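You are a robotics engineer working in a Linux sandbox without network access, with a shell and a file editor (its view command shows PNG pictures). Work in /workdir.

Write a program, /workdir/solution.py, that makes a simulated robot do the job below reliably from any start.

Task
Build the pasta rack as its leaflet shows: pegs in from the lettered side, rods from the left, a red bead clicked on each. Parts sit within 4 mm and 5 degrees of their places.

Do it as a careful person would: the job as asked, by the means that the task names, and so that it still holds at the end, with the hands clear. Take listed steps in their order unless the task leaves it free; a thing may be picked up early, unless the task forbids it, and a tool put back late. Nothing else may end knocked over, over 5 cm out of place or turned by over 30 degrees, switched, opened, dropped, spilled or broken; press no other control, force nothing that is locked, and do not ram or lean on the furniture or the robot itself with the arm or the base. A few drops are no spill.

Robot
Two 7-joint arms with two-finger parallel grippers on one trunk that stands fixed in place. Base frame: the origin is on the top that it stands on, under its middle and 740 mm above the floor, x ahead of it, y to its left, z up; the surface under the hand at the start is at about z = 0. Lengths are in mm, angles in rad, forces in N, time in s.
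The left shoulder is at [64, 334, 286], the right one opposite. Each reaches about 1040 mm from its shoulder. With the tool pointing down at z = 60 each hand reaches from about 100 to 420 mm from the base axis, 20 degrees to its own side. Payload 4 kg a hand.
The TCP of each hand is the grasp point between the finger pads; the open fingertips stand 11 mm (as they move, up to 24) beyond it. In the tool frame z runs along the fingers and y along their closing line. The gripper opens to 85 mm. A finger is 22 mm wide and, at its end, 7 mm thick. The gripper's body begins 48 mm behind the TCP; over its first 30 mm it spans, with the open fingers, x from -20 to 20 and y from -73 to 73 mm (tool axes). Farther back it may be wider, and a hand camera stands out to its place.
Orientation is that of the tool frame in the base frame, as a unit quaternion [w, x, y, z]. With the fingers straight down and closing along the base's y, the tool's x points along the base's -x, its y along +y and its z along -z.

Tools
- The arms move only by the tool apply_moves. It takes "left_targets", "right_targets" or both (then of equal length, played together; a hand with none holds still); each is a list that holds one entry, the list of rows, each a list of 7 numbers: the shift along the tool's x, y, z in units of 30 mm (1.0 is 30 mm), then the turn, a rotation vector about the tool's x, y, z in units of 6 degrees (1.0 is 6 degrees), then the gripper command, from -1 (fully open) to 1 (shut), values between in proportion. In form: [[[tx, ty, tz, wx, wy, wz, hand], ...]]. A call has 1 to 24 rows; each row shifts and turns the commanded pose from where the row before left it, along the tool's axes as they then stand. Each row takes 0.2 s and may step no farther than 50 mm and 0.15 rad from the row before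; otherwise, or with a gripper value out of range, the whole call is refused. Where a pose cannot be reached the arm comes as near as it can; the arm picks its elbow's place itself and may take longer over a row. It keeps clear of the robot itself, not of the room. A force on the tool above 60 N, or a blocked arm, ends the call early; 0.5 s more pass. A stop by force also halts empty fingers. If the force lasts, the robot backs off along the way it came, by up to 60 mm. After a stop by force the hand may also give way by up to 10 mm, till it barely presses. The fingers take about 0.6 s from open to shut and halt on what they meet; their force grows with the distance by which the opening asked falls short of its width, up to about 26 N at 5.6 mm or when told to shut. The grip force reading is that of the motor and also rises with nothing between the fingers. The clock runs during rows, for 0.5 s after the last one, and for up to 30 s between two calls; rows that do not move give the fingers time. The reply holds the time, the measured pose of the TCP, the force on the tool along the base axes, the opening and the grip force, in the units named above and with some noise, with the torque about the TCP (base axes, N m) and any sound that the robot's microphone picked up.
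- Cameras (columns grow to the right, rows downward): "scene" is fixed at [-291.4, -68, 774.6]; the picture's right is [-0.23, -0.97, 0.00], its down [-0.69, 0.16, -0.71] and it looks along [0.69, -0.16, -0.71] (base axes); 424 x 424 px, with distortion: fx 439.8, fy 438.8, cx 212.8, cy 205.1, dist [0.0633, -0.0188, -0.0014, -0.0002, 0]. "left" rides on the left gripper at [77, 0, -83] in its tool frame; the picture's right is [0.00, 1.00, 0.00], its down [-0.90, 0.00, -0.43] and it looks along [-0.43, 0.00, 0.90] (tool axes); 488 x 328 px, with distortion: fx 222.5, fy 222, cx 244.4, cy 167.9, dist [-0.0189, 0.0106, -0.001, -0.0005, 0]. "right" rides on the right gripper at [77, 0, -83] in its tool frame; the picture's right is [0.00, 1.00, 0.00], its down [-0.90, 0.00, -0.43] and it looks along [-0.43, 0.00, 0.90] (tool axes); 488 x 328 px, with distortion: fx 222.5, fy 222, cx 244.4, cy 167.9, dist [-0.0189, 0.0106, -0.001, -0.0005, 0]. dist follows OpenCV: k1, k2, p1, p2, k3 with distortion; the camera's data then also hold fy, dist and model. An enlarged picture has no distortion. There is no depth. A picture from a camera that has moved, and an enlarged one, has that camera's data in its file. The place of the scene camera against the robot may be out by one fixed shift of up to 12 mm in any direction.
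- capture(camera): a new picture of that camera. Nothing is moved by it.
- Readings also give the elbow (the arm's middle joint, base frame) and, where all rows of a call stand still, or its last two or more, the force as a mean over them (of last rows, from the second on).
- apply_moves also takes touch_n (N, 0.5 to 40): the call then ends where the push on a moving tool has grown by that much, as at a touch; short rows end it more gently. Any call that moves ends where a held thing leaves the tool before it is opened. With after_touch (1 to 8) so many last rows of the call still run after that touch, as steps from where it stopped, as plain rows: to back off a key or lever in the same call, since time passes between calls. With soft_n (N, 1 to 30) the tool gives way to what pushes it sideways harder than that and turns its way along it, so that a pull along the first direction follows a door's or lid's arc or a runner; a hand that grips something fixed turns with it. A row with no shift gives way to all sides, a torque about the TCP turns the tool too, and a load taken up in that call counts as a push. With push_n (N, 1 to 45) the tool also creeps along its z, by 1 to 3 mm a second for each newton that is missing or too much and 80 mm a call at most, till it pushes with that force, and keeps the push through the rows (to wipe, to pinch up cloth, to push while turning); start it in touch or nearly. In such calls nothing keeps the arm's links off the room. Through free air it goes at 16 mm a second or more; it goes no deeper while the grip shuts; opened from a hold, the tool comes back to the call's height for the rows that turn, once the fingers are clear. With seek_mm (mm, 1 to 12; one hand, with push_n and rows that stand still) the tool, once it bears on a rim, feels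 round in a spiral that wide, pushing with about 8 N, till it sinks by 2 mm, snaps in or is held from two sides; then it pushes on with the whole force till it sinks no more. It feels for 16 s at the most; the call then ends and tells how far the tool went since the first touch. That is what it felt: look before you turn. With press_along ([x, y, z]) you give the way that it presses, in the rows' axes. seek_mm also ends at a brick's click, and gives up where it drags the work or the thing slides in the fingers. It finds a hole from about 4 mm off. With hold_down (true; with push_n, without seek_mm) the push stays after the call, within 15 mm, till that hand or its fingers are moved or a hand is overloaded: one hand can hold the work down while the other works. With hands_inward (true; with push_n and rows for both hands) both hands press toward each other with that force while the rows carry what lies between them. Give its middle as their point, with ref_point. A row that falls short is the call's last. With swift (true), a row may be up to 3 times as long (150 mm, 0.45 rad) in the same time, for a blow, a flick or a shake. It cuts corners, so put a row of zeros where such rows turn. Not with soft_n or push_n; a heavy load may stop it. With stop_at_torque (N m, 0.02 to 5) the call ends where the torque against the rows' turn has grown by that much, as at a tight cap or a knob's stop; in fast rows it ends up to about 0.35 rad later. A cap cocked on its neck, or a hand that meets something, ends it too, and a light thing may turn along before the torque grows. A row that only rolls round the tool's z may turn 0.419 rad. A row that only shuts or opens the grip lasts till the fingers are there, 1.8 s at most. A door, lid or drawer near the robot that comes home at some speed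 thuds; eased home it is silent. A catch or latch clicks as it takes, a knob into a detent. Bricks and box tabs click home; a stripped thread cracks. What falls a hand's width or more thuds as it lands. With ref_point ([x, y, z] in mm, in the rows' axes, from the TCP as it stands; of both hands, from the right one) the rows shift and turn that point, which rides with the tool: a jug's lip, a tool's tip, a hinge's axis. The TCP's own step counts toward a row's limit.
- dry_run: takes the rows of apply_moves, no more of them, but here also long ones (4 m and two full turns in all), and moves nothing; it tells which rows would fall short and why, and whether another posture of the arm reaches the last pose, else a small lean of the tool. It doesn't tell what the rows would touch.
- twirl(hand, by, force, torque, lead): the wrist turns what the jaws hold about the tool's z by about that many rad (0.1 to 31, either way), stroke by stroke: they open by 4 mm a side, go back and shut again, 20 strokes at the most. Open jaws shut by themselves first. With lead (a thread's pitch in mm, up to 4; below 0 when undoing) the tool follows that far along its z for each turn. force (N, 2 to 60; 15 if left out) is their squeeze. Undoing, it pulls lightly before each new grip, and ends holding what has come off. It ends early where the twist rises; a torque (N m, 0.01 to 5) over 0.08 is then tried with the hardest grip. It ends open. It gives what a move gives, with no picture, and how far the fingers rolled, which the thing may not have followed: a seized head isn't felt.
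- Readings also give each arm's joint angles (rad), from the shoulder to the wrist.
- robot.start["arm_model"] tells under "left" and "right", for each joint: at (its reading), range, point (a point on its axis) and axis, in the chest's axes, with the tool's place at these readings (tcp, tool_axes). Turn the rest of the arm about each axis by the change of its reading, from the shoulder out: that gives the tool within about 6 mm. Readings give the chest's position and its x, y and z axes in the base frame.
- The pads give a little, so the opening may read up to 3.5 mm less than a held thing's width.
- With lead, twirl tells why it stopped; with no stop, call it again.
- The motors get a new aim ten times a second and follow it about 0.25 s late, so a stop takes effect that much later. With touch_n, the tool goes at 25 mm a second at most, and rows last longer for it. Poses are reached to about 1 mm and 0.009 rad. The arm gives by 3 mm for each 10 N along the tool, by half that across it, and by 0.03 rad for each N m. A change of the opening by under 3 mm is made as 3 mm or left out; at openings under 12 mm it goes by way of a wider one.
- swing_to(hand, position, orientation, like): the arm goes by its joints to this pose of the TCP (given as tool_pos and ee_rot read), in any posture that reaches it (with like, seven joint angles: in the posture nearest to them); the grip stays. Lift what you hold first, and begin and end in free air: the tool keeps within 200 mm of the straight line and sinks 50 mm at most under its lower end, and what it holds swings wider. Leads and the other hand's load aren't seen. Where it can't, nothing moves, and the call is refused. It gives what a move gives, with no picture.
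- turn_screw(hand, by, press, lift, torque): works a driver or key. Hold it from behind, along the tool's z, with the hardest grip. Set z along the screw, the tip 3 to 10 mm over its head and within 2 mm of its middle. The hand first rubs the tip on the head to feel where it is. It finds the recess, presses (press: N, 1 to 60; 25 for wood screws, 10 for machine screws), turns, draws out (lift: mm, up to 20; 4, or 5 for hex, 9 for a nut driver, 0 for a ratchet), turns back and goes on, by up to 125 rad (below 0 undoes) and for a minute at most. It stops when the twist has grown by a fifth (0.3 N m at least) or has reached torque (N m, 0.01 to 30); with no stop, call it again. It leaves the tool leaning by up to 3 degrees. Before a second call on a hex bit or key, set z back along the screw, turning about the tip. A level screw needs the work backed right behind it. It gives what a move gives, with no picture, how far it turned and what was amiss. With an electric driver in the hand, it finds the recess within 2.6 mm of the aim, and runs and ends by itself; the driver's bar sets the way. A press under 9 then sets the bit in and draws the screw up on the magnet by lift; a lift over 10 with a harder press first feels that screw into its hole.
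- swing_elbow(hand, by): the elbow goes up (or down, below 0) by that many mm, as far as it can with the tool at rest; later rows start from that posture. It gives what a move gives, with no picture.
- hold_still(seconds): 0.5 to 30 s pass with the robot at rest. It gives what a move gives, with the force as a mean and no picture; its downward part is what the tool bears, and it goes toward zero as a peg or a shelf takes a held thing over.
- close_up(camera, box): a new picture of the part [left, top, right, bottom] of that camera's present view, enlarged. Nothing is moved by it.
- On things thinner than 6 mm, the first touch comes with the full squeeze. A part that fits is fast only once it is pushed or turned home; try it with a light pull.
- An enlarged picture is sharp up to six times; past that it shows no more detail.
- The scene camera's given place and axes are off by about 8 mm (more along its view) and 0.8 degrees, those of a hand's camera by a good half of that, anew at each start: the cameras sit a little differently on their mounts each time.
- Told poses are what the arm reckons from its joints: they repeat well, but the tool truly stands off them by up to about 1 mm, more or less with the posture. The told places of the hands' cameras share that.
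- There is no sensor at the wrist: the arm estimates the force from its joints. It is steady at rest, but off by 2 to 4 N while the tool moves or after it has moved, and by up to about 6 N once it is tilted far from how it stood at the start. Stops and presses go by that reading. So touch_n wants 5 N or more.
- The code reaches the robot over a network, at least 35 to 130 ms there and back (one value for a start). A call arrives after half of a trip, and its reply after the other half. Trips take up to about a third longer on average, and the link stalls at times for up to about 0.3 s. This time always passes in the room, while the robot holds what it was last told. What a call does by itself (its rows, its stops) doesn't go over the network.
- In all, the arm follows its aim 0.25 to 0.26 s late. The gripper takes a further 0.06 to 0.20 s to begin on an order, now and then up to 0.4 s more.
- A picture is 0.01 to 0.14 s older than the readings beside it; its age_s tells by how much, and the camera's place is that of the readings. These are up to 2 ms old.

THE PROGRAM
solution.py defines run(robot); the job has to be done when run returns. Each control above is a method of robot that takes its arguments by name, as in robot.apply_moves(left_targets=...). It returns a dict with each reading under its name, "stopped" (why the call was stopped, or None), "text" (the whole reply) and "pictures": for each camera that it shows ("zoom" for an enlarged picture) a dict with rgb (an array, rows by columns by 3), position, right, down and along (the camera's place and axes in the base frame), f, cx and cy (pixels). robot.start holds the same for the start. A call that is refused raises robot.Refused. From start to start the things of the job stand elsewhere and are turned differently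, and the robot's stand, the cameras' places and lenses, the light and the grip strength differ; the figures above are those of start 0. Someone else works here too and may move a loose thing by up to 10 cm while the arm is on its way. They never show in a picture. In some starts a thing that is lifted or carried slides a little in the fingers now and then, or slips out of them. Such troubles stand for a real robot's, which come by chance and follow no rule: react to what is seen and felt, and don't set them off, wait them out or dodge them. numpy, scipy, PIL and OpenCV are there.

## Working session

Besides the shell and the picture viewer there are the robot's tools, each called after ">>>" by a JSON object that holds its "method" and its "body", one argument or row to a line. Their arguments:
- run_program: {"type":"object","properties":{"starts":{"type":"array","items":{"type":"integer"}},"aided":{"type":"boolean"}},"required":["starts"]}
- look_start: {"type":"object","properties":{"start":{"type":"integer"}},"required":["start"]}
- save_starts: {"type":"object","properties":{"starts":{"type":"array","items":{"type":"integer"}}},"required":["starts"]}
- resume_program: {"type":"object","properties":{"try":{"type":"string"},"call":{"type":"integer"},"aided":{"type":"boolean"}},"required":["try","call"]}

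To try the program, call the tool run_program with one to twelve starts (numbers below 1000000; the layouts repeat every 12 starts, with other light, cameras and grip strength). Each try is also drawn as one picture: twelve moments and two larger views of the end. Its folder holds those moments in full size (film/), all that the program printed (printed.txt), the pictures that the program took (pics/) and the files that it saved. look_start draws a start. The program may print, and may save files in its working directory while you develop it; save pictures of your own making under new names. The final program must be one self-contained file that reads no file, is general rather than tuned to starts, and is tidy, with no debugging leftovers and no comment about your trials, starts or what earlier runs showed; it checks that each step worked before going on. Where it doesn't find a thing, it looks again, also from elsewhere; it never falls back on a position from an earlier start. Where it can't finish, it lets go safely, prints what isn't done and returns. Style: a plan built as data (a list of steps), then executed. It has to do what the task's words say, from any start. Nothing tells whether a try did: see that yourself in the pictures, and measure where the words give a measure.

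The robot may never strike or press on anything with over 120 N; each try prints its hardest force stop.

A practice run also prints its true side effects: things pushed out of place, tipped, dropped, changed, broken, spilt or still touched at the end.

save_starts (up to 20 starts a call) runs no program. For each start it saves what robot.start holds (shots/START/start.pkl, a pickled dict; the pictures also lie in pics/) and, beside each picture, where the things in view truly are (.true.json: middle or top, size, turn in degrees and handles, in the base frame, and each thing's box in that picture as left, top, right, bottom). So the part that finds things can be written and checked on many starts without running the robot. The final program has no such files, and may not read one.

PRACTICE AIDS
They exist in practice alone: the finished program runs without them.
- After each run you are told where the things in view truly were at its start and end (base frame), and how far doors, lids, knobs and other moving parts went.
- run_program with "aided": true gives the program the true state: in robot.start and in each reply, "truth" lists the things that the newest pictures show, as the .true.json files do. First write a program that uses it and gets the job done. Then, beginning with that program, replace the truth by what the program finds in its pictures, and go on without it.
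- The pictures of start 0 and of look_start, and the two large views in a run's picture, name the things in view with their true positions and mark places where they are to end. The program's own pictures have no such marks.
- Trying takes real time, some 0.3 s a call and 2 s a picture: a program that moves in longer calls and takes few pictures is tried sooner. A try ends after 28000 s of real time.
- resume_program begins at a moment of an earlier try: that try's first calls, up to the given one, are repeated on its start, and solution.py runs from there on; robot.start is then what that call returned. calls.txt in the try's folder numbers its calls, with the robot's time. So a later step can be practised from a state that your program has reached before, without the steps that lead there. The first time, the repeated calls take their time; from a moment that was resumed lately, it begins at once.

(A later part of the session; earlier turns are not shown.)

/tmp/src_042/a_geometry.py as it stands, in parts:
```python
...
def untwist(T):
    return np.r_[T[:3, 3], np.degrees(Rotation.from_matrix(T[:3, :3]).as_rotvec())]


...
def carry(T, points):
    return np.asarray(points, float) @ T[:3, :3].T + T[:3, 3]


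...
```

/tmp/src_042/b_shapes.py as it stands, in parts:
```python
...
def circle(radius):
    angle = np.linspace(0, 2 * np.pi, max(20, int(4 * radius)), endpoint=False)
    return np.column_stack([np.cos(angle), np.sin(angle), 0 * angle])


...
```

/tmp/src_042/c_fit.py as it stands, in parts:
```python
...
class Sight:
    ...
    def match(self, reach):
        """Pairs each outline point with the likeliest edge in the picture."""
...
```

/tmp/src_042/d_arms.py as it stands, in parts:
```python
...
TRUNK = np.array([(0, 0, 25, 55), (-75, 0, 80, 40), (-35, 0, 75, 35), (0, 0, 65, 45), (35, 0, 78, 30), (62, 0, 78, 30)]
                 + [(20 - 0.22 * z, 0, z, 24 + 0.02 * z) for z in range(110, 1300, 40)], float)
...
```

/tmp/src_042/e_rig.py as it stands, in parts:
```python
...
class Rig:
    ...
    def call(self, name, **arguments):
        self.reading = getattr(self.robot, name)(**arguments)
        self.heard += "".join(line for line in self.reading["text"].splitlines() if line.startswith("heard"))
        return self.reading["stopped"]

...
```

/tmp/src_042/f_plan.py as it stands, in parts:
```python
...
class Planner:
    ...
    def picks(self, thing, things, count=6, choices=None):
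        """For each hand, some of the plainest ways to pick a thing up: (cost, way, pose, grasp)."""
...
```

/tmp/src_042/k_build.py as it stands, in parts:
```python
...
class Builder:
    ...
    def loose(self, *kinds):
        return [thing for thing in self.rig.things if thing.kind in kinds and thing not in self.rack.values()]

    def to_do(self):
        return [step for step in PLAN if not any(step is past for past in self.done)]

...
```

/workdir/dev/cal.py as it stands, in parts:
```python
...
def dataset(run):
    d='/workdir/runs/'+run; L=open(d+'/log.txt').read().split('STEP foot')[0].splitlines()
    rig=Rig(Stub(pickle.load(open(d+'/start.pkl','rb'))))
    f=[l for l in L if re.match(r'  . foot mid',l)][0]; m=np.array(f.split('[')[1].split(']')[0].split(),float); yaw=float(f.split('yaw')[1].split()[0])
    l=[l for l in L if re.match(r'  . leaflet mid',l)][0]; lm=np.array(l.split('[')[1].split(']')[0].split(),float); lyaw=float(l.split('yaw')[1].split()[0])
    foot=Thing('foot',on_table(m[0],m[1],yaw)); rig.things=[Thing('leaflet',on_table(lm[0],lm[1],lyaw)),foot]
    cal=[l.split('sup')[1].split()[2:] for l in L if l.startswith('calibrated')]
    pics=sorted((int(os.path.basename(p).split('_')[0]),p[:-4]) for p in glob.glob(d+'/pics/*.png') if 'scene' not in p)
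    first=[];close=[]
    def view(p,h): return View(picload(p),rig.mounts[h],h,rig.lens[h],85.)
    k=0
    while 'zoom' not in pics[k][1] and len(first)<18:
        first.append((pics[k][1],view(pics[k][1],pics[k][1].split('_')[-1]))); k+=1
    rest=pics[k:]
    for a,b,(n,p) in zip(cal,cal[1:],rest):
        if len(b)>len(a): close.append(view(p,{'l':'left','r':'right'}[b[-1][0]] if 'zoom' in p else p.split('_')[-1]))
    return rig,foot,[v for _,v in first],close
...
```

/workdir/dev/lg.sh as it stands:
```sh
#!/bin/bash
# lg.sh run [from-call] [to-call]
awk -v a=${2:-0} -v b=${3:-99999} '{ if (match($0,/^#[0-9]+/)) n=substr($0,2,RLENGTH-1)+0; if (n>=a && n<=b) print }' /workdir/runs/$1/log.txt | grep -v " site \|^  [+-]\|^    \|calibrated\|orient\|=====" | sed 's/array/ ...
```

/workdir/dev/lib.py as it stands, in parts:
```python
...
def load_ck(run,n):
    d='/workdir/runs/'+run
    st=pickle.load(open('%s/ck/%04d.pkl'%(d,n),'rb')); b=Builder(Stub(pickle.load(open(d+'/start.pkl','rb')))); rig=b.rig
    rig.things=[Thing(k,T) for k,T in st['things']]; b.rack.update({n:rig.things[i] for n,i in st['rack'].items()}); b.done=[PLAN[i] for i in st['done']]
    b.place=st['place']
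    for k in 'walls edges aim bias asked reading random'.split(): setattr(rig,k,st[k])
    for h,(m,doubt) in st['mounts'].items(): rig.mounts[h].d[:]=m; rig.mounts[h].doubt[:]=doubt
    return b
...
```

```bash
cd /workdir; W=200 dev/lg.sh 042_start59 292 470 | head -100
```

```text
#292 measure post sup 0.98 0.91 n 98 [-0.09 -0.19 -0.01 0.01 -0.42 -0.09] 
#292 seated right post (True, ([-0.09, -0.19, -0.01, 0.01, -0.42, -0.09]), ([-0.09, -0.19, -0.01, 0.01, -0.42, -0.09]))
#292 STEP left peg thread 553.7
#292 move ('peg', 'left', 38, ([ 36., -154., 8.]), ([ 195., -225., 8.]))
#302 measure peg sup 0.91 0.83 n 172 [0.09 0.01 0. 0. 0. 0.9 ] 
#303 ground (0, '')
#306 grip t=571.0 pos [ 23.4 -135.6 31.4] F [-1.6 -1.6 2.6] open 15.5 29.1 | None | ['stops so far: 1']
#308 lifted t=573.5 pos [ 23.7 -136.1 101.4] F [-0.5 -2.2 2.1] open 15.5 28.9 | None | ['stops so far: 1']
#309 held peg sup 0.99 0.98 n 135 [ 1.32 -0.47 1.56 -0.35 0.1 -0.6 ] 
#313 ground (0, '')
#315 put t=582.2 pos [ 175.1 -214.8 31.4] F [-0.8 -2.3 2.7] open 15.5 28.9 | None | ['stops so far: 1']
#318 measure peg sup 0.97 0.88 n 141 [ 0.09 -0.12 0. 0. 0. 0.14] 
#318 fetch left peg ('left', 27, ([ 10., 18., -21.]), ([ 195., -225., 8.]))
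#329 measure peg sup 0.99 0.98 n 150 [-2.29 -0.99 0. 0. 0. -0.08] 
#330 ground (0, '')
#333 grip t=603.0 pos [ 158.6 -216.9 28.1] F [-1.7 -1.9 4.1] open 15.5 29.2 | None | ['stops so far: 1']
#335 lifted t=605.5 pos [ 158.9 -216.8 97.6] F [-1.7 -0.2 2. ] open 15.5 29.0 | None | ['stops so far: 1']
#336 held peg sup 1.00 0.99 n 84 [ 1.2 -0.23 1.09 -0.15 0.1 -0.35] 
#345 ground (0, '')
#346 measure foot sup 0.65 0.81 n 37 [-0.42 0.74 0. 0. 0. -0.45] 
#348 measure foot sup 0.86 0.78 n 45 [-2.55 -1.03 0. 0. 0. 0.59] 
#349 held peg sup 0.97 0.96 n 84 [ 1.07 -0.24 1.12 -0.16 0.11 -0.37] 
#352 pushed t=619.0 pos [220.7 288.9 48.3] F [-0.4 2.4 2.5] open 15.5 28.3 | None | ['stops so far: 1']
#353 measure foot sup 0.84 0.65 n 55 [-0.64 -0.1 0. 0. 0. -0.2 ] 
#353 inside [12. 12.8 41.2]
#354 pushed t=620.4 pos [233.5 291.4 48.8] F [-1.2 1.9 5.6] open 15.5 28.6 | None | ['stops so far: 1']
#355 measure foot sup 0.85 0.82 n 61 [7.28 1.6 0. 0. 0. 0.06] WIDE
#355 inside [25.8 18.62 35.38]
#357 measure foot sup 0.59 0.79 n 34 [-0.29 0.69 0. 0. 0. -0.56] 
#358 measure foot sup 0.51 0.70 n 32 [-0.04 0.16 0. 0. 0. -0.25] 
#360 measure foot sup 0.92 0.87 n 37 [-0.31 -0.07 0. 0. 0. -0.22] 
#361 held peg sup 0.97 0.97 n 84 [ 1.02 -0.29 1.22 -0.05 0.17 -0.16] 
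#366 pushed t=629.3 pos [227.7 292.1 49.6] F [-1.6 2.1 2.9] open 15.5 28.9 | None | ['stops so far: 1']
#367 measure foot sup 0.80 0.60 n 56 [-2.89 -1.36 0. 0. 0. 0.51] 
#367 inside [12. 16.28 37.72]
#368 pushed t=630.8 pos [240. 294.3 49.2] F [-0.1 0.4 2.1] open 15.5 28.8 | None | ['stops so far: 1']
#369 measure foot sup 0.86 0.84 n 62 [ 5.16 1.38 0. 0. 0. -0.45] WIDE
#369 inside [29.28 22.72 31.28]
#371 measure foot sup 0.65 0.79 n 34 [-0.09 0.52 -0. 0. 0. -0.66] 
#372 measure foot sup 0.59 0.79 n 34 [-0.17 0.04 0. 0. 0. -0.17] 
#374 measure foot sup 0.94 0.90 n 39 [-0.19 -0.2 0. 0. 0. -0.07] 
#375 held peg sup 0.97 0.96 n 84 [ 1.04 -0.36 1.23 0.04 0.18 0.01] 
#380 pushed t=639.7 pos [230.9 293.7 50.8] F [-0.2 0.6 0.8] open 15.5 28.9 | None | ['stops so far: 1']
#381 measure foot sup 0.82 0.61 n 57 [-2.64 -0.7 0. 0. 0. 0.32] 
#381 inside [12. 15.79 38.21]
#382 pushed t=641.1 pos [243.8 295.7 50.8] F [-2.2 0.9 2.1] open 15.5 28.9 | None | ['stops so far: 1']
#383 measure foot sup 0.82 0.81 n 64 [ 7.27 2.25 0. 0. 0. -0.94] WIDE
#383 inside [28.79 19.4 34.6 ]
#385 measure foot sup 0.89 0.89 n 26 [-0.56 0.65 0. 0. 0. -0.59] 
#386 measure foot sup 0.93 0.96 n 25 [-0.37 -0.13 0. 0. 0. -0.26] 
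#388 measure foot sup 0.79 0.88 n 42 [-0.1 -0.25 0. 0. 0. -0.18] 
#389 held peg sup 0.95 0.87 n 82 [ 0.84 -0.52 1.41 0.32 2.86 0.48] WIDE
#392 pushed t=649.4 pos [235.8 301.6 49.4] F [-4.7 -0.6 4.9] open 15.5 28.8 | None | ['stops so far: 1']
#393 measure foot sup 0.79 0.63 n 51 [ 4.08 -0.58 0. 0. 0. -2.75] 
#393 inside [12. 3.09 50.91]
#395 measure foot sup 0.70 0.82 n 38 [-0.49 0.33 0. 0. 0. -0.45] 
#396 measure foot sup 0.68 0.80 n 37 [-0.47 -0.06 0. 0. 0. -0.2 ] 
#398 measure foot sup 0.82 0.63 n 42 [-0.08 -0.37 0. 0. 0. -0.02] 
#399 held peg sup 0.94 0.91 n 82 [-0.09 0.15 0.42 -0.3 -1.32 -0.5 ] WIDE
#404 pushed t=658.0 pos [243.1 305.1 51.4] F [-3. 1.7 2.2] open 15.5 28.7 | None | ['stops so far: 1']
#405 measure foot sup 0.77 0.62 n 48 [ 3.94 0.56 0. 0. 0. -2.02] 
#405 inside [12. 3.13 50.87]
#407 measure foot sup 0.82 0.79 n 34 [-0.19 0.08 0. 0. 0. -0.08] 
#408 measure foot sup 0.79 0.77 n 33 [-0.13 0.05 0. 0. 0. -0.05] 
#410 measure foot sup 0.89 0.69 n 37 [ 0.51 -0.03 0. 0. 0. -0.03] 
#411 held peg sup 0.89 0.83 n 85 [ 0.15 -0.04 -0.13 -0.13 -0.5 -0.26] WIDE
#416 pushed t=666.6 pos [251. 308.4 48.9] F [-0.8 -0.4 3.8] open 15.5 29.5 | None | ['stops so far: 1']
#417 measure foot sup 0.86 0.65 n 53 [-0.08 -0.06 0. 0. 0. 0.01] 
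#417 inside [12. 11.27 42.73]
#418 pushed t=668.1 pos [264.6 307.9 48.7] F [0.2 1.8 2.4] open 15.5 29.3 | None | ['stops so far: 1']
#419 measure foot sup 0.82 0.86 n 66 [ 6.24 1.64 0. 0. 0. -0.45] WIDE
#419 inside [24.27 17.65 36.35]
#421 measure foot sup 0.55 0.78 n 36 [ 0.38 -0.1 0. 0. 0. -0.1 ] 
#422 measure foot sup 0.56 0.78 n 36 [ 0.19 0.02 0. 0. 0. -0.02] 
#424 measure foot sup 0.71 0.82 n 41 [ 0.21 -0.01 0. 0. 0. -0.01] 
#425 held peg sup 0.92 0.88 n 85 [-0.1 -0.02 0.19 -0.09 0.07 -0.17] 
#430 pushed t=678.1 pos [259.3 307.5 51.9] F [-3.8 1.1 3.6] open 15.5 29.3 | None | ['stops so far: 1']
#431 measure foot sup 0.84 0.66 n 54 [ 3.75 -0.92 0. 0. 0. -2.53] 
#431 inside [12. 2.92 51.08]
#433 measure foot sup 0.91 0.89 n 29 [-0.58 0.09 0. 0. 0. -0.21] 
#434 measure foot sup 0.89 0.88 n 30 [-0.46 -0.22 0. 0. 0. -0.14] 
#436 measure foot sup 0.79 0.77 n 39 [-0.17 0.35 0. 0. 0. -0.22] 
#437 held peg sup 0.86 0.76 n 85 [ 0.09 0.04 -0.07 -0.23 -0.11 -0.42] 
#442 pushed t=687.0 pos [267.3 318.4 48.1] F [-5.5 1.4 5.3] open 15.5 29.0 | None | ['stops so far: 1']
#443 measure foot sup 0.79 0.76 n 56 [ 4.11 -0.43 0. 0. 0. -1.97] 
#443 inside [12. 3.15 50.85]
#445 measure foot sup 0.71 0.86 n 38 [-0.14 0.27 0. 0. 0. -0.03] 
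#445 TROUBLE left peg does not go into the foot
#458 ground (0, '')
#460 put t=710.3 pos [ 160.6 -215.5 28.2] F [-2.6 -2.4 3.5] open 15.5 28.9 | None | ['stops so far: 1']
#463 measure peg sup 0.99 0.97 n 149 [-0.04 -0.5 0. 0. 0. -0.2 ] 
#468 measure foot sup 0.90 0.81 n 587 [ 4.23 -0.21 0. 0. 0. 0.25] 
#469 measure post sup 0.89 0.75 n 56 [-0.11 0. 0. 0.02 0.01 0.13] 
#469 seated right post (True, ([-0.11, 0. , 0. , 0.02, 0.01, 0.13]), ([-0.11, 0. , 0. , 0.02, 0.01, 0.13]))
#470 measure post sup 0.96 0.94 n 174 [-0.04 -0.03 -0. 0.04 -0.11 -0.49] 
#470 seated left post (True, ([-0.04, -0.03, -0. , 0.04, -0.11, -0.49]), ([-0.04, -0.03, -0. , 0.04, -0.11, -0.49]))
#470 STEP left peg thread 718.2
#470 fetch left peg ('left', 27, ([ 10., -18., -21.]), ([ 195., -226., 8.]))
```

```bash
cd /workdir; cat dev/mo.py; python dev/mo.py 042_start49 252 254 259 310 330 332
```

```text
import sys,glob,cv2,numpy as np
ims=[]; run=None
for n in sys.argv[1:]:
    if 'start' in n: run=n; continue
    pat='/workdir/runs/%s/%s*.png'%(run,'ov_%03d_'%int(n) if n.isdigit() else n if '/' in n else 'ov_'+n)
    for f in sorted(glob.glob(pat)):
        im=cv2.imread(f); im=cv2.resize(im,(560,int(560*im.shape[0]/im.shape[1])),interpolation=cv2.INTER_AREA)
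        cv2.putText(im,run[-2:]+' '+f.split('/')[-1][:-4],(4,16),0,.55,(0,0,255),2); ims.append(im)
cols=min(3,len(ims)) if len(ims)!=4 else 2
h=max(i.shape[0] for i in ims); m=np.zeros((h*(-(-len(ims)//cols)),560*cols,3),np.uint8)
for k,i in enumerate(ims): m[k//cols*h:k//cols*h+i.shape[0],k%cols*560:k%cols*560+560]=i
cv2.imwrite('/tmp/m.png',m)
```

View /tmp/m.png

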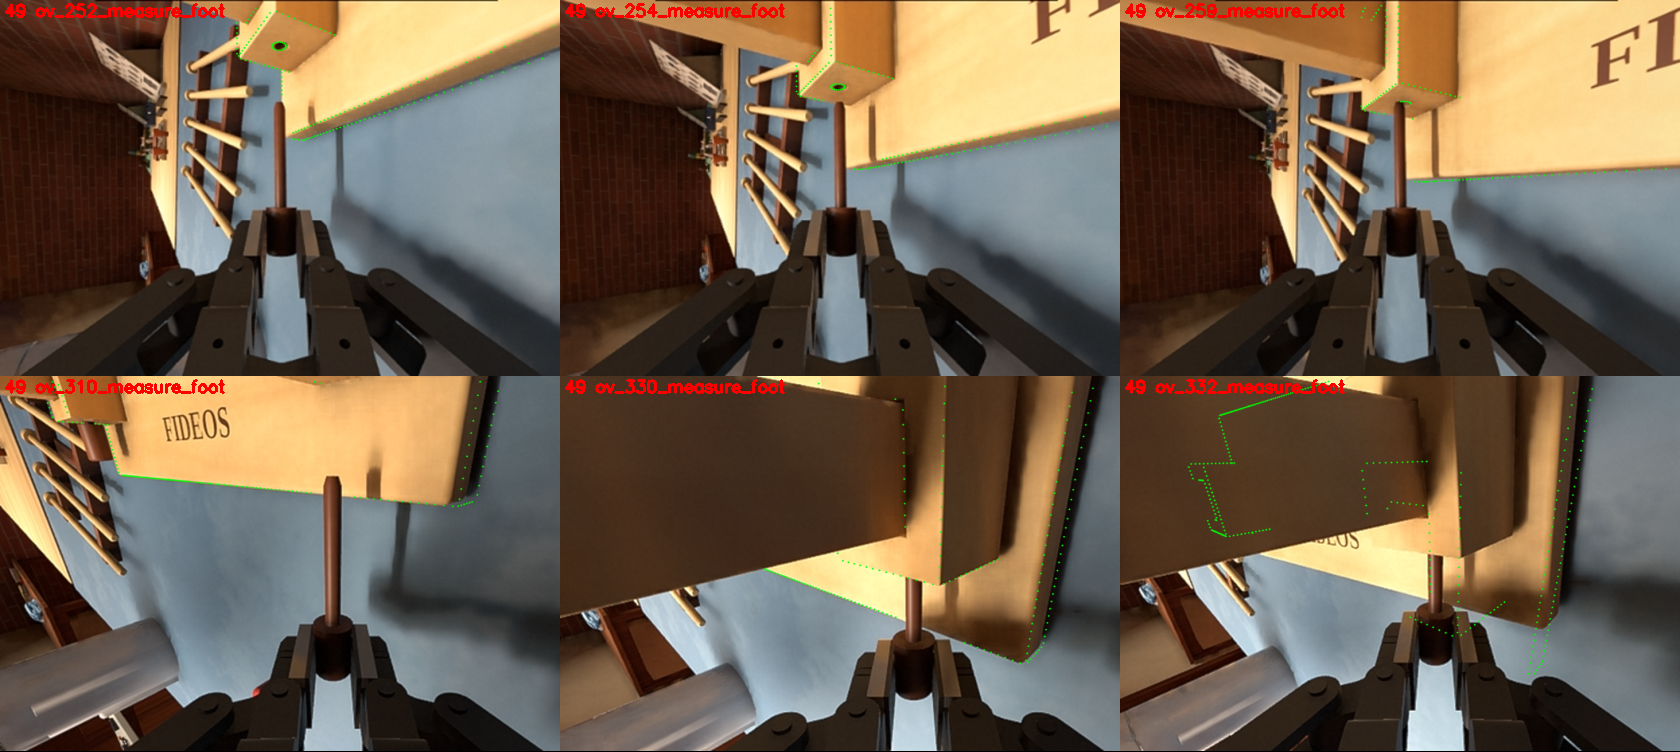

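```bash
cd /workdir; sed -n '/^33[0-9] /p;/^34[0-5] /p' runs/042_start49/calls.txt | cut -c1-220; ls runs/042_start49/pics | sed -n '1,400p' | tr '\n' ' ' | cut -c1-1500; ls runs/042_start49 | grep ov_3[3-6]
```

```text
330 566.6 s close_up
331 569.5 s apply_moves
332 569.5 s close_up
333 574.2 s apply_moves
334 574.3 s close_up
335 576.1 s apply_moves
336 577.8 s swing_to
337 579.1 s swing_to
338 580.9 s swing_to
339 581.0 s capture
340 583.2 s swing_to
341 585.8 s swing_to
342 588.4 s swing_to
343 590.9 s swing_to
344 591.0 s capture
345 593.6 s swing_to
000_left.json 000_left.png 000_right.json 000_right.png 000_scene.json 000_scene.png 010_left.json 010_left.png 014_right.json 014_right.png 017_left.json 017_left.png 022_right.json 022_right.png 026_right.json 026_right.png 031_left.json 031_left.png 036_left.json 036_left.png 040_left.json 040_left.png 044_right.json 044_right.png 048_zoom.json 048_zoom.png 056_zoom.json 056_zoom.png 061_zoom.json 061_zoom.png 066_zoom.json 066_zoom.png 071_zoom.json 071_zoom.png 079_zoom.json 079_zoom.png 088_zoom.json 088_zoom.png 1000_zoom.json 1000_zoom.png 1001_zoom.json 1001_zoom.png 1004_zoom.json 1004_zoom.png 1008_zoom.json 1008_zoom.png 1014_zoom.json 1014_zoom.png 1020_zoom.json 1020_zoom.png 1021_left.json 1021_left.png 1027_left.json 1027_left.png 1029_left.json 1029_left.png 1034_left.json 1034_left.png 1038_zoom.json 1038_zoom.png 1039_left.json 1039_left.png 103_zoom.json 103_zoom.png 1046_left.json 1046_left.png 1050_left.json 1050_left.png 1055_left.json 1055_left.png 1059_zoom.json 1059_zoom.png 1060_left.json 1060_left.png 1066_left.json 1066_left.png 1070_left.json 1070_left.png 1075_left.json 1075_left.png 1080_zoom.json 1080_zoom.png 1081_left.json 1081_left.png 1087_left.json 1087_left.png 1089_left.json 1089_left.png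 1094_left.json 1094_left.png 1095_zoom.json 1095_zoom.png 1098_zoom.json 1098_zoom.png 1099_zoom.json 1099_zoom.png 109_zoom.json 109_zoom.png 1102_zoom.json 1102_zoom.png 1105_zoom.json 1105_zoom.png 1109_zoom.json 1109_zoom.png 1110_left.json 1110_le
ov_330_measure_foot.png
ov_332_measure_foot.png
ov_334_measure_foot.png
ov_355_measure_peg.png
```

```bash
cd /workdir; python dev/mo.py 042_start49 pics/332_z pics/334_z pics/339_l pics/344_l; grep -n "^#33[0-9]" runs/042_start49/log.txt | cut -c1-260; grep -n -i "moved\|someone" runs/042_start49/printed.txt | head
```

```text
165:#330 measure foot sup 0.78 0.65 n 170 [ 0.03 -0.11  0.    0.    0.    0.1 ] 
166:#330 inside [24.84 23.84 30.16]
167:#331 pushed t=569.5 pos [355.8  -9.   54. ] F [-3.  -3.4 -3.9] open 15.6 23.0 | None | []
168:#332 measure foot sup 0.17 0.04 n 305 [ 0.68 -0.32  0.    0.    0.    0.7 ] 
169:#334 measure foot sup 0.08 0.02 n 205 [0.21 0.19 0.   0.   0.   0.21] 
170:#334 TROUBLE the foot is not where it was
171:#339 ground (291, array([ 234., -228.,    8.]))
172:#339 TROUBLE something unknown lies in the hand's wayTraceback (most recent call last):
  File "/workdir/dev/mo.py", line 10, in <module>
    h=max(i.shape[0] for i in ims); m=np.zeros((h*(-(-len(ims)//cols)),560*cols,3),np.uint8)
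ValueError: max() iterable argument is empty
```

View /tmp/m.png

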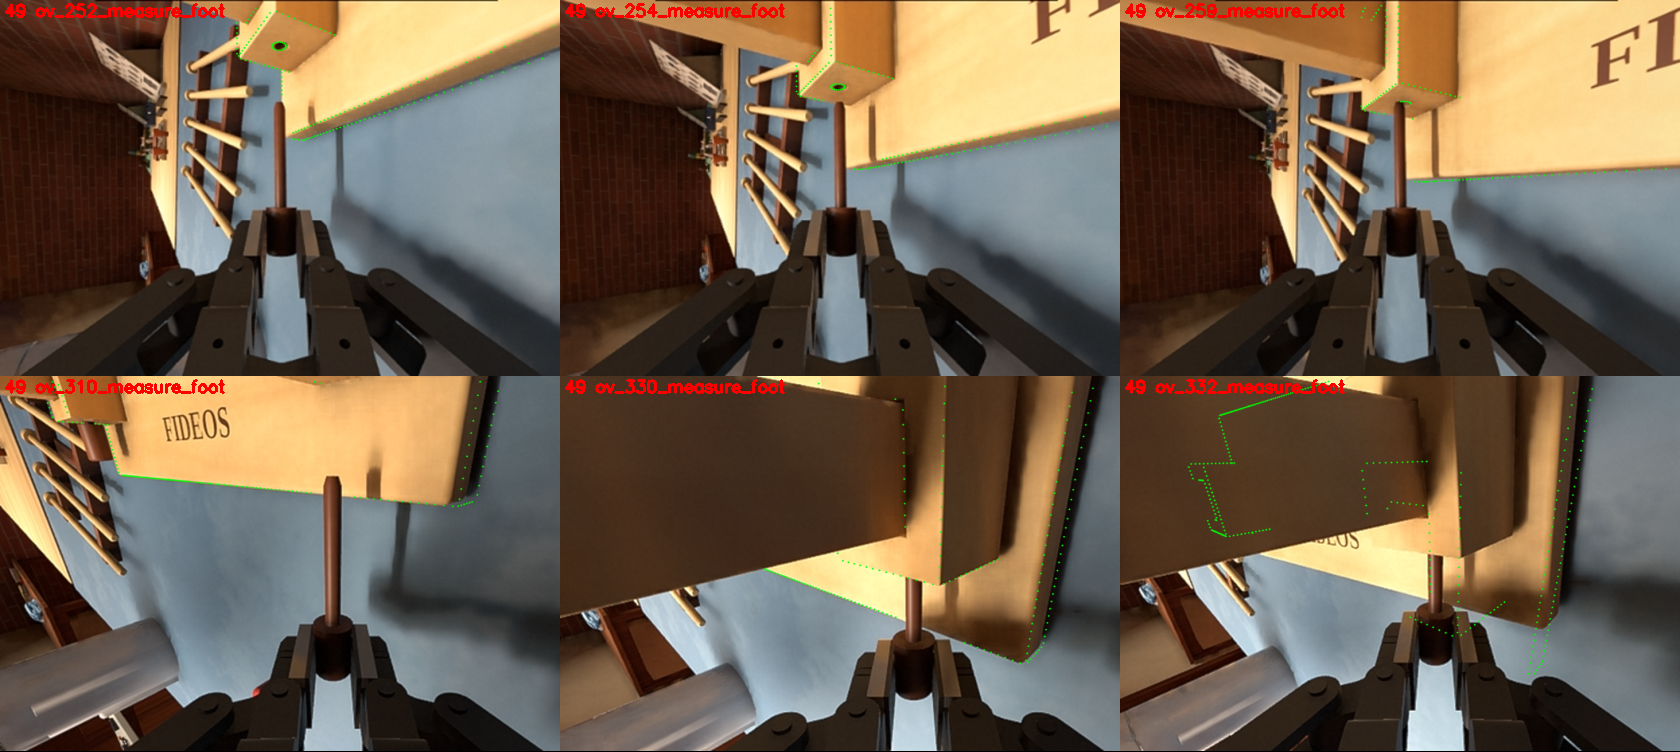

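```bash
cd /workdir; ls runs/042_start49/pics | grep "^3[2-5].*png" | tr '\n' ' '; python dev/mo.py 042_start49 pics/331_ pics/333_ pics/335_ pics/338_ pics/340_ pics/343_ pics/345_
```

```text
320_left.png 322_left.png 326_zoom.png 335_zoom.png 336_left.png 342_zoom.png 346_left.png 347_zoom.png 349_zoom.png 350_zoom.png 355_zoom.png 357_zoom.png 358_zoom.png 
```

View /tmp/m.png

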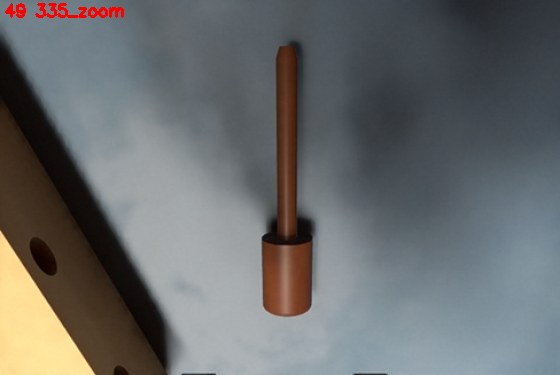

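```bash
cd /workdir; cat dev/lib.py; cat dev/y2.py; cat dev/notes.py | head -80
```

```text
import glob,pickle,sys,time,json
for _f in sorted(glob.glob('/workdir/src/*.py')): exec(compile(open(_f).read(),_f,'exec'))
np.set_printoptions(precision=2, suppress=True, linewidth=170)
def draw(sights,sc=2,gamma=1):
    v=sights[0].view
    im=cv2.resize((255*(v.rgb/255.)**gamma).astype(np.uint8),None,fx=sc,fy=sc,interpolation=cv2.INTER_CUBIC)
    for s in sights:
        p,_,_=s.outline()
        for u in v.pixels(carry(s.place(),p)): cv2.circle(im,tuple(int(a) for a in ((u+.5)*sc-.5)*16),16,(0,255,0),-1,cv2.LINE_AA,4)
        if hasattr(s,'target'):
            for u,e in zip(s.target,s.errors()):
                if abs(e)>1: cv2.circle(im,tuple(int(a) for a in ((u+.5)*sc-.5)*16),16,(255,0,255),-1,cv2.LINE_AA,4)
    return im
def mont(ims,cols,out='/tmp/m.png'):
    h=max(i.shape[0] for i in ims);w=max(i.shape[1] for i in ims)
    m=np.zeros((h*(-(-len(ims)//cols)),w*cols,3),np.uint8)
    for k,i in enumerate(ims): m[k//cols*h:k//cols*h+i.shape[0],k%cols*w:k%cols*w+i.shape[1]]=i if i.ndim==3 else i[...,None]
    cv2.imwrite(out,m[...,::-1])
def dimfit(sights,looses,make,dims,names,reaches=(2,1,1,.7,.7),sig=3):
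    """joint fit of poses and dimensions (dev only)"""
    dims=np.array(dims,float)
    for reach in reaches:
        for s in sights: s.shape=make(dims)[s.key]
        fit(sights,looses,(reach,))
        for s in sights: s.match(reach)
        free=[(l,k) for l in looses for k in range(6) if l.leeway[k]>0]
        err=lambda: np.concatenate([s.errors() for s in sights]); e=err(); J=[]
        for l,k in free:
            l.d[k]+=.01;J.append((err()-e)/.01);l.d[k]-=.01
        for k in range(len(dims)):
            d=dims.copy();d[k]+=.002;new=make(d);col=[]
            for s in sights:
                eye=inv(s.place())[:3,3]
                P=np.vstack([new[s.key].marks[:,:3],new[s.key].outline(eye)[0]])
                if not len(s.points): continue
                from scipy.spatial import cKDTree
                idx=cKDTree(P).query(s.points)[1]; old=s.points; e0=s.errors(); ok=np.linalg.norm(P[idx]-old,axis=1)<.01
                s.points=P[idx]; col.append((s.errors()-e0)/.002*ok); s.points=old
            J.append(np.concatenate(col))
        J=np.array(J).T; lee=np.r_[[l.leeway[k] for l,k in free],[sig]*len(dims)]; now=np.r_[[l.d[k] for l,k in free],np.zeros(len(dims))]
        sc=np.concatenate([np.full(len(s.points),s.scale) for s in sights]);tr=np.concatenate([s.trust for s in sights]); st=np.zeros(len(lee))
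        for sh in (1,.6,.4,.3,.25):
            w=tr/(1.5+.6*sc)**2/(1+((e+J@st)/np.maximum(sh*reach*sc,.6))**2)**2
            H=J.T@(J*w[:,None])+np.diag(lee**-2); st=-np.linalg.solve(H,J.T@(w*e)+now/lee**2)
        for (l,k),c in zip(free,st): l.d[k]+=c
        dims+=st[len(free):]
    for s in sights: s.shape=make(dims)[s.key]
    print('support',fit(sights,looses,(.7,)))
    for n,d,s in zip(names,dims,np.sqrt(np.diag(np.linalg.inv(H)))[len(free):]): print('  %s %.2f +- %.2f'%(n,d,s))
    return dims
def vload(d):
    v=View.__new__(View); v.__dict__.update(d); v.mount=Loose(d['mount'],[0]*6); v.slack=Loose(np.eye(4),(0.3,0.3,0.3,.06,.06,.06)); return v
def picload(path):
    p=json.load(open(path+'.json')); p['rgb']=cv2.imread(path+'.png')[...,::-1].copy(); return p
class Shot:
    Refused=Exception
    def __init__(s,n): s.start=pickle.load(open('/workdir/shots/%d/start.pkl'%n,'rb'))
exec(open('/workdir/dev/notes.py').read())
class Stub:
    Refused=Exception; n=0
    def __init__(s,start): s.start=start
def load_views(path):
    start,dumps,reading=pickle.load(open(path,'rb')); rig=Rig(Stub(start)); rig.reading=reading; views=[]
    for d in dumps:
        v=vload(d); v.mount=rig.mounts[v.hand]; views.append(v)
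    return rig,views
def chartpic(views,things,z=16):
    sh,w=layer(views,z); im=np.dstack([sh[...,1]*255,sh[...,0]*255,(w>0)*120]).astype(np.uint8); im=cv2.resize(im,None,fx=2,fy=2)
    for t in things:
        for c,h in t.shape.boxes:
            p=carry(t.T,c+h*np.array(list(itertools.product((-1,1),repeat=3))))[:,:2]
            cv2.polylines(im,[cv2.convexHull((((p-CORNER)/CELL+.5)*2)[:,::-1].astype(np.int32))],True,(0,200,0),1)
    return im[::-1,::-1]
def load_world(d,views=True):
    w=pickle.load(open(d+'/world.pkl','rb')); rig,vs=load_views(d+'/views.pkl')
    for h,m in w['mounts'].items(): rig.mounts[h].d[:]=m
    rig.things=[Thing(k,T) for k,T in w['things']]; rig.walls,rig.edges=w['walls'],w['edges']
    return rig,vs
def load_ck(run,n):
    d='/workdir/runs/'+run
    st=pickle.load(open('%s/ck/%04d.pkl'%(d,n),'rb')); b=Builder(Stub(pickle.load(open(d+'/start.pkl','rb')))); rig=b.rig
    rig.things=[Thing(k,T) for k,T in st['things']]; b.rack.update({n:rig.things[i] for n,i in st['rack'].items()}); b.done=[PLAN[i] for i in st['done']]
    b.place=st['place']
    for k in 'walls edges aim bias asked reading random'.split(): setattr(rig,k,st[k])
    for h,(m,doubt) in st['mounts'].items(): rig.mounts[h].d[:]=m; rig.mounts[h].doubt[:]=doubt
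    return b
class Fake:
    """kinematic stand-in for swings"""
    class Refused(Exception): pass
    def __init__(s,rig): s.rig=rig; s.start=rig.robot.start; s.n=0; s.travel=0; rig.robot=s; RIG[0]=None
    def set(s,hand,q):
        r=dict(s.rig.reading,stopped=None,text=''); T=s.rig.arms[hand].tool(np.array(q)[None])[0]; x,y,z,w=Rotation.from_matrix(T[:3,:3]).as_quat()
        s.travel+=np.abs(np.array(q)-s.rig.joints(hand)).max(); r[hand+'_joint angles']=list(q); r[hand+'_tool_pos']=T[:3,3]; r[hand+'_ee_rot']=[w,x,y,z]; s.n+=1; return r
    def swing_to(s,hand,position,orientation,like): return s.set(hand,like)
    def hold_still(s,seconds): return dict(s.rig.reading,stopped=None,text='')


RESUME=None
def checkpoint(b):
    rig=b.rig; th=rig.things
    st=dict(things=[(t.kind,t.T) for t in th],rack={n:th.index(t) for n,t in b.rack.items() if t in th},done=[[i for i,s in enumerate(PLAN) if s is p][0] for p in b.done],
        place=b.place,walls=rig.walls,edges=rig.edges,mounts={h:(m.d,m.doubt) for h,m in rig.mounts.items()},aim=rig.aim,bias=rig.bias,asked=rig.asked,
        reading={k:v for k,v in rig.reading.items() if k!='pictures'},n=rig.robot.n,random=rig.random)
    if not os.path.exists('ck'): os.mkdir('ck')
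    pickle.dump(st,open('ck/%04d.pkl'%rig.robot.n,'wb'))
def restore(robot,d,n):
    st=pickle.load(open('%s/ck/%04d.pkl'%(d,n),'rb')); robot.start=pickle.load(open(d+'/start.pkl','rb')); robot.n=st['n']
    b=Builder(robot); rig=b.rig
    rig.things=[Thing(k,T) for k,T in st['things']]; b.rack.update({n:rig.things[i] for n,i in st['rack'].items()}); b.done=[PLAN[i] for i in st['done']]
    b.place=st['place']
    for k in 'walls edges aim bias asked reading random'.split(): setattr(rig,k,st[k])
    for h,(m,doubt) in st['mounts'].items(): rig.mounts[h].d[:]=m; rig.mounts[h].doubt[:]=doubt
    return b
import os,traceback
_note=note
def note(tag,*a):
    if tag.startswith('STEP') and BUILDER[0]:
        checkpoint(BUILDER[0]); log('======== cpu %.0f'%time.process_time())
    _note(tag,*a)
BUILDER=[None]
def run(robot):
    robot=Counted(robot); LOG[0]=open('log.txt','w')
    b=restore(robot,*RESUME) if RESUME else Builder(robot)
    pickle.dump(robot.start,open('start.pkl','wb'))
    RIG[0]=b.rig; BUILDER[0]=b
    try:
        b.build(); b.finish()
    except Exception:
        log(traceback.format_exc()); print(traceback.format_exc()[-900:])
    print('t=%.0f calls %d cpu %.0f'%(b.rig.reading['clock'],robot.n,time.process_time()))


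RIG=[None]; LOG=[None]
def log(*a):
    if LOG[0]: print(*a,file=LOG[0],flush=True)
    else: print(*a)
def say(rig,tag,hand):
    r=rig.reading
    txt=[l for l in r['text'].splitlines() if not l.startswith(('left_','right_','chest','clock','stopped')) and 'joints allow' not in l]
    log('#%d %s t=%.1f pos'%(rig.robot.n,tag,r['clock']),rig.tool(hand)[:3,3],'F',rig.force(hand),'open',rig.opening(hand),r[hand+'_grasp_force'],'|',r['stopped'],'|',txt)
def note(tag,a,b=None,c=None,r=None):
    rig=RIG[0]
    if b is None: log('#%d'%(rig.robot.n if rig else 0),tag,a)
    elif tag=='cand': log('  %s %s mid'%('+' if r[1] else '-',a.kind),a.middle.round(1),'yaw %.1f mark %.2f score %.2f sup %.2f %.2f'%(heading(a.T[:3,0] if a.T[2,2]>.9 else a.T[:3,2]),b,c,*r[0][:2]))
    elif tag=='calibrated':
        log('calibrated',untwist(a.T),'sup %.2f %.2f'%r[:2],' '.join('%s%d'%(s.view.hand[0],100*np.mean((np.abs(s.errors())<1.2)*(s.trust>.3))) for s in b))
        for h,m in c.items(): log('   ',h,m.d,m.doubt)
    elif isinstance(b,(Sight,list)):
        if rig: overlay(rig,b if isinstance(b,list) else [b],tag+'_'+a)
        log('#%d %s %s sup %.2f %.2f n %d'%(rig.robot.n if rig else 0,tag,a,*r),c.d,'WIDE'*int(c.leeway.max()>9))
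    elif c is not None: log('#%d'%a.robot.n,tag,b,a.joints(b),'->',c,a.tool(b)[:3,3],a.arms[b].tool(c[None])[0,:3,3])
    else: say(a,tag,b)
```

```bash
cd /workdir; cat runs/042_start49/pics/335_zoom.json | head -c 600; echo; cat > dev/pc.py <<'EOF'
# pc.py run call... : montage of the raw pictures of these calls (by order of picture-taking calls)
import sys,glob,cv2,re,numpy as np
run=sys.argv[1]; d='/workdir/runs/'+run
calls=[l.split() for l in open(d+'/calls.txt') if re.match(r'\d+ ',l)]
takes=[int(c[0]) for c in calls if c[3] in ('capture','close_up')]
files=sorted((f for f in glob.glob(d+'/pics/*.png') if not f.split('/')[-1].startswith('000_')),key=lambda f:int(f.split('/')[-1].split('_')[0]))
assert len(files)==len(takes),(len(files),len(takes))
ims=[]
for n in sys.argv[2:]:
    a,b=(map(int,n.split('-')) if '-' in n else (int(n),int(n)))
    for c,f in zip(takes,files):
        if a<=c<=b:
            im=cv2.imread(f); im=cv2.resize(im,(560,int(560*im.shape[0]/im.shape[1])),interpolation=cv2.INTER_AREA)
            cv2.putText(im,'%d %s'%(c,f.split('/')[-1][:-4]),(4,16),0,.55,(0,0,255),2); ims.append(im)
cols=min(3,len(ims)) if len(ims)!=4 else 2
h=max(i.shape[0] for i in ims); m=np.zeros((h*(-(-len(ims)//cols)),560*cols,3),np.uint8)
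for k,i in enumerate(ims): m[k//cols*h:k//cols*h+i.shape[0],k%cols*560:k%cols*560+560]=i
cv2.imwrite('/tmp/m.png',m)
EOF
python dev/pc.py 042_start49 330-350
```

```text
{"position": [281.9, -281.1, 188.7], "right": [-0.2962, -0.9552, -0.0025], "down": [-0.8638, 0.2667, 0.4276], "along": [-0.4077, 0.1289, -0.904], "f": 539.5, "cx": 245.9, "cy": 288.0, "age_s": 0.129}
```

View /tmp/m.png

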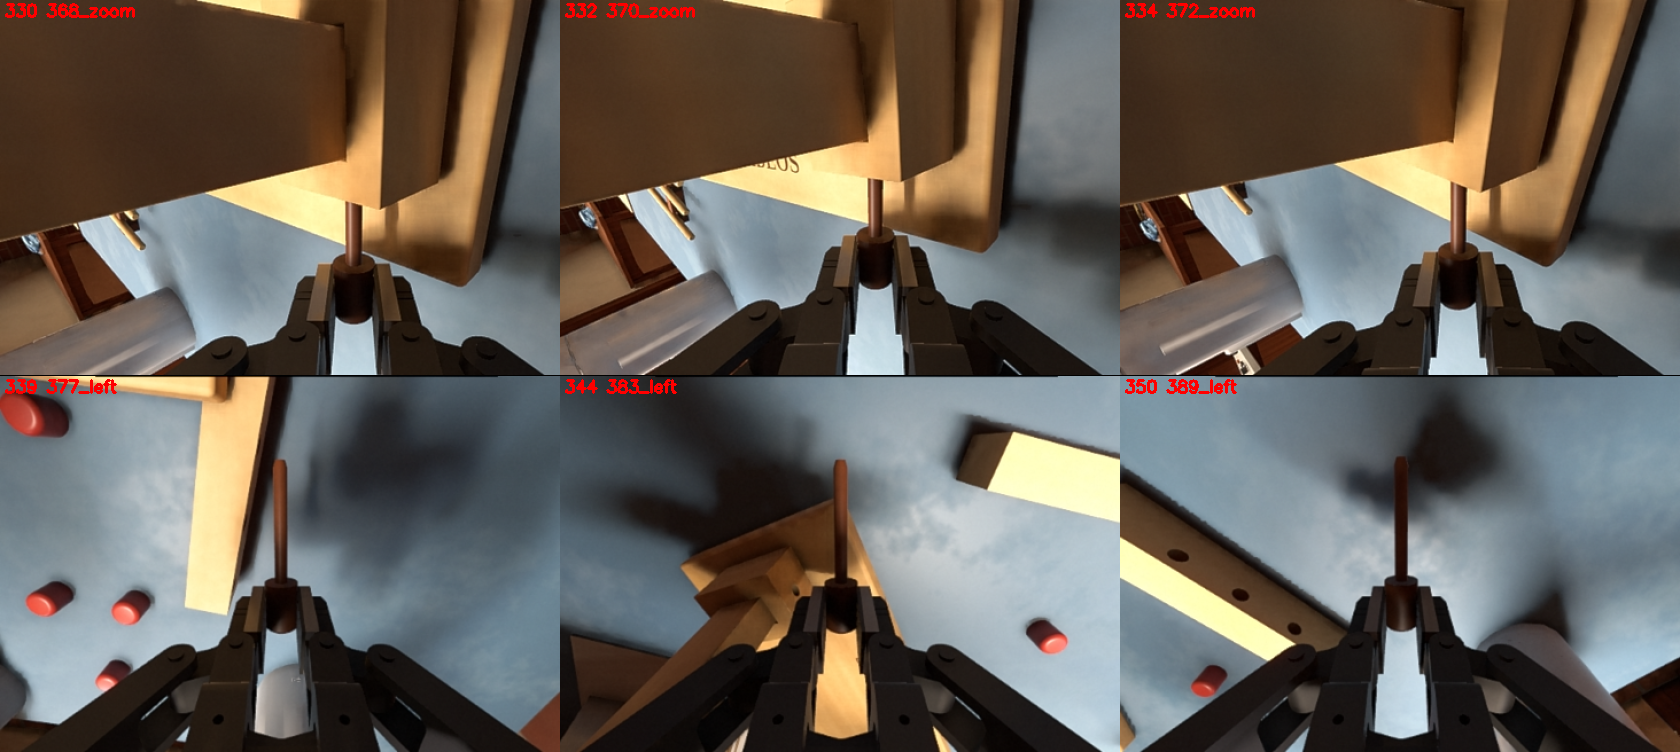

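```bash
cd /workdir; cat > /tmp/top.py <<'EOF'
def top(b,extra=(),out='/tmp/m.png',sc=0.8):
    rig=b.rig; W,H=int(1700*sc),int(1000*sc); im=np.full((H,W,3),255,np.uint8)
    px=lambda p: np.column_stack([(850-np.atleast_2d(p)[:,1])*sc,(850-np.atleast_2d(p)[:,0])*sc]).astype(np.int32)
    for t in list(rig.things)+list(extra):
        col=(0,120,0) if t in b.rack.values() else (200,0,0) if t in extra else (0,0,200) if t.kind=='bead' else (60,60,60)
        for c,h in t.shape.boxes:
            p=carry(t.T,c+h*np.array(list(itertools.product((-1,1),repeat=3))))
            cv2.polylines(im,[cv2.convexHull(px(p))],True,col,1)
    for ball in [*TRUNK[:6],*(a.column[0] for a in rig.arms.values())]: cv2.circle(im,tuple(int(v) for v in px(ball[:3])[0]),int(ball[3]*sc),(255,0,255),1)
    for n,o in rig.walls+rig.edges:
        if abs(n[2])<.5:
            d=np.cross(Z,n); cv2.line(im,*[tuple(int(v) for v in px(n*o+d*s)[0]) for s in (-2000,2000)],(0,160,255),1)
    if out: cv2.imwrite(out,im)
    return im
EOF
cp /tmp/top.py dev/top.py
cat > /tmp/a.py <<'EOF'
exec(open('/workdir/dev/lib.py').read()); exec(open('/workdir/dev/top.py').read())
ims=[]
for run,n in (('042_start48',916),('042_start59',609)):
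    n=max(int(f[-8:-4]) for f in glob.glob('/workdir/runs/%s/ck/*.pkl'%run) if int(f[-8:-4])<=n)
    b=load_ck(run,n); print(run,n,b.to_do()[0].name,untwist(b.place),untwist(b.rack['foot'].T)); ims.append(top(b,out=None,sc=.62))
    st=b.to_do()[0]
    for p in b.loose(st.kind):
        t=time.time(); print(p.kind,p.middle,len(b.planner.picks(p,b.rig.things)),len(b.planner.picks(p,[t for t in b.rig.things if t not in b.rack.values()])),len(b.planner.picks(p,[t for t in b.rig.things if t.kind in('leaflet','rest')])), time.time()-t)
cv2.imwrite('/tmp/m.png',np.vstack(ims))
EOF
OMP_NUM_THREADS=1 python /tmp/a.py; grep -n "STEP\|TROUBLE" runs/042_start48/log.txt | cut -c1-100 | sed -n '1,32p'
```

```text
042_start48 916 rod 5 [ 360. -300.    0.    0.    0.   60.] [ 362.3  -294.88    0.02   -0.02   -0.01   63.56]
rod [ 149.87 -146.02   18.5 ] 12 12 12 1.9925014972686768
042_start59 609 right cross bar [330. 210.   0.   0.   0. -80.] [361.82 214.13  -0.2    0.08  -0.04 -93.76]
bar [ 97.14 -19.8   21.5 ] 0 0 0 2.929837465286255
2:#0 STEP look at the table survey 0.0
40:#119 STEP foot stand 256.0
82:#183 STEP left post sink 393.5
104:#237 STEP right post sink 478.2
126:#293 STEP left peg thread 573.5
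130:#299 TROUBLE something unknown lies in the hand's way
140:#312 STEP left peg thread 599.5
144:#318 TROUBLE something unknown lies in the hand's way
154:#328 STEP left peg thread 616.4
202:#391 STEP right peg thread 696.3
214:#418 TROUBLE the peg is not where it was
224:#432 STEP right peg thread 760.3
257:#477 STEP left cross bar sink 808.3
271:#502 STEP right cross bar sink 841.9
285:#528 STEP rod 1 thread 877.1
314:#578 STEP rod 1 feed 946.1
335:#606 STEP rod 2 thread 984.0
373:#690 STEP rod 2 feed 1112.0
390:#711 STEP rod 3 thread 1137.6
428:#780 STEP rod 3 feed 1258.4
449:#811 STEP rod 4 thread 1300.8
493:#892 STEP rod 4 feed 1423.9
510:#916 STEP rod 5 thread 1454.0
511:#916 TROUBLE no rod can be brought to its seat
526:#929 STEP rod 5 thread 1485.2
527:#929 TROUBLE no rod can be brought to its seat
542:#942 STEP rod 5 thread 1514.4
543:#942 TROUBLE no rod can be brought to its seat
558:#955 STEP rod 5 thread 1544.4
559:#955 TROUBLE no rod can be brought to its seat
574:#968 STEP rod 5 thread 1575.9
575:#968 TROUBLE no rod can be brought to its seat
```

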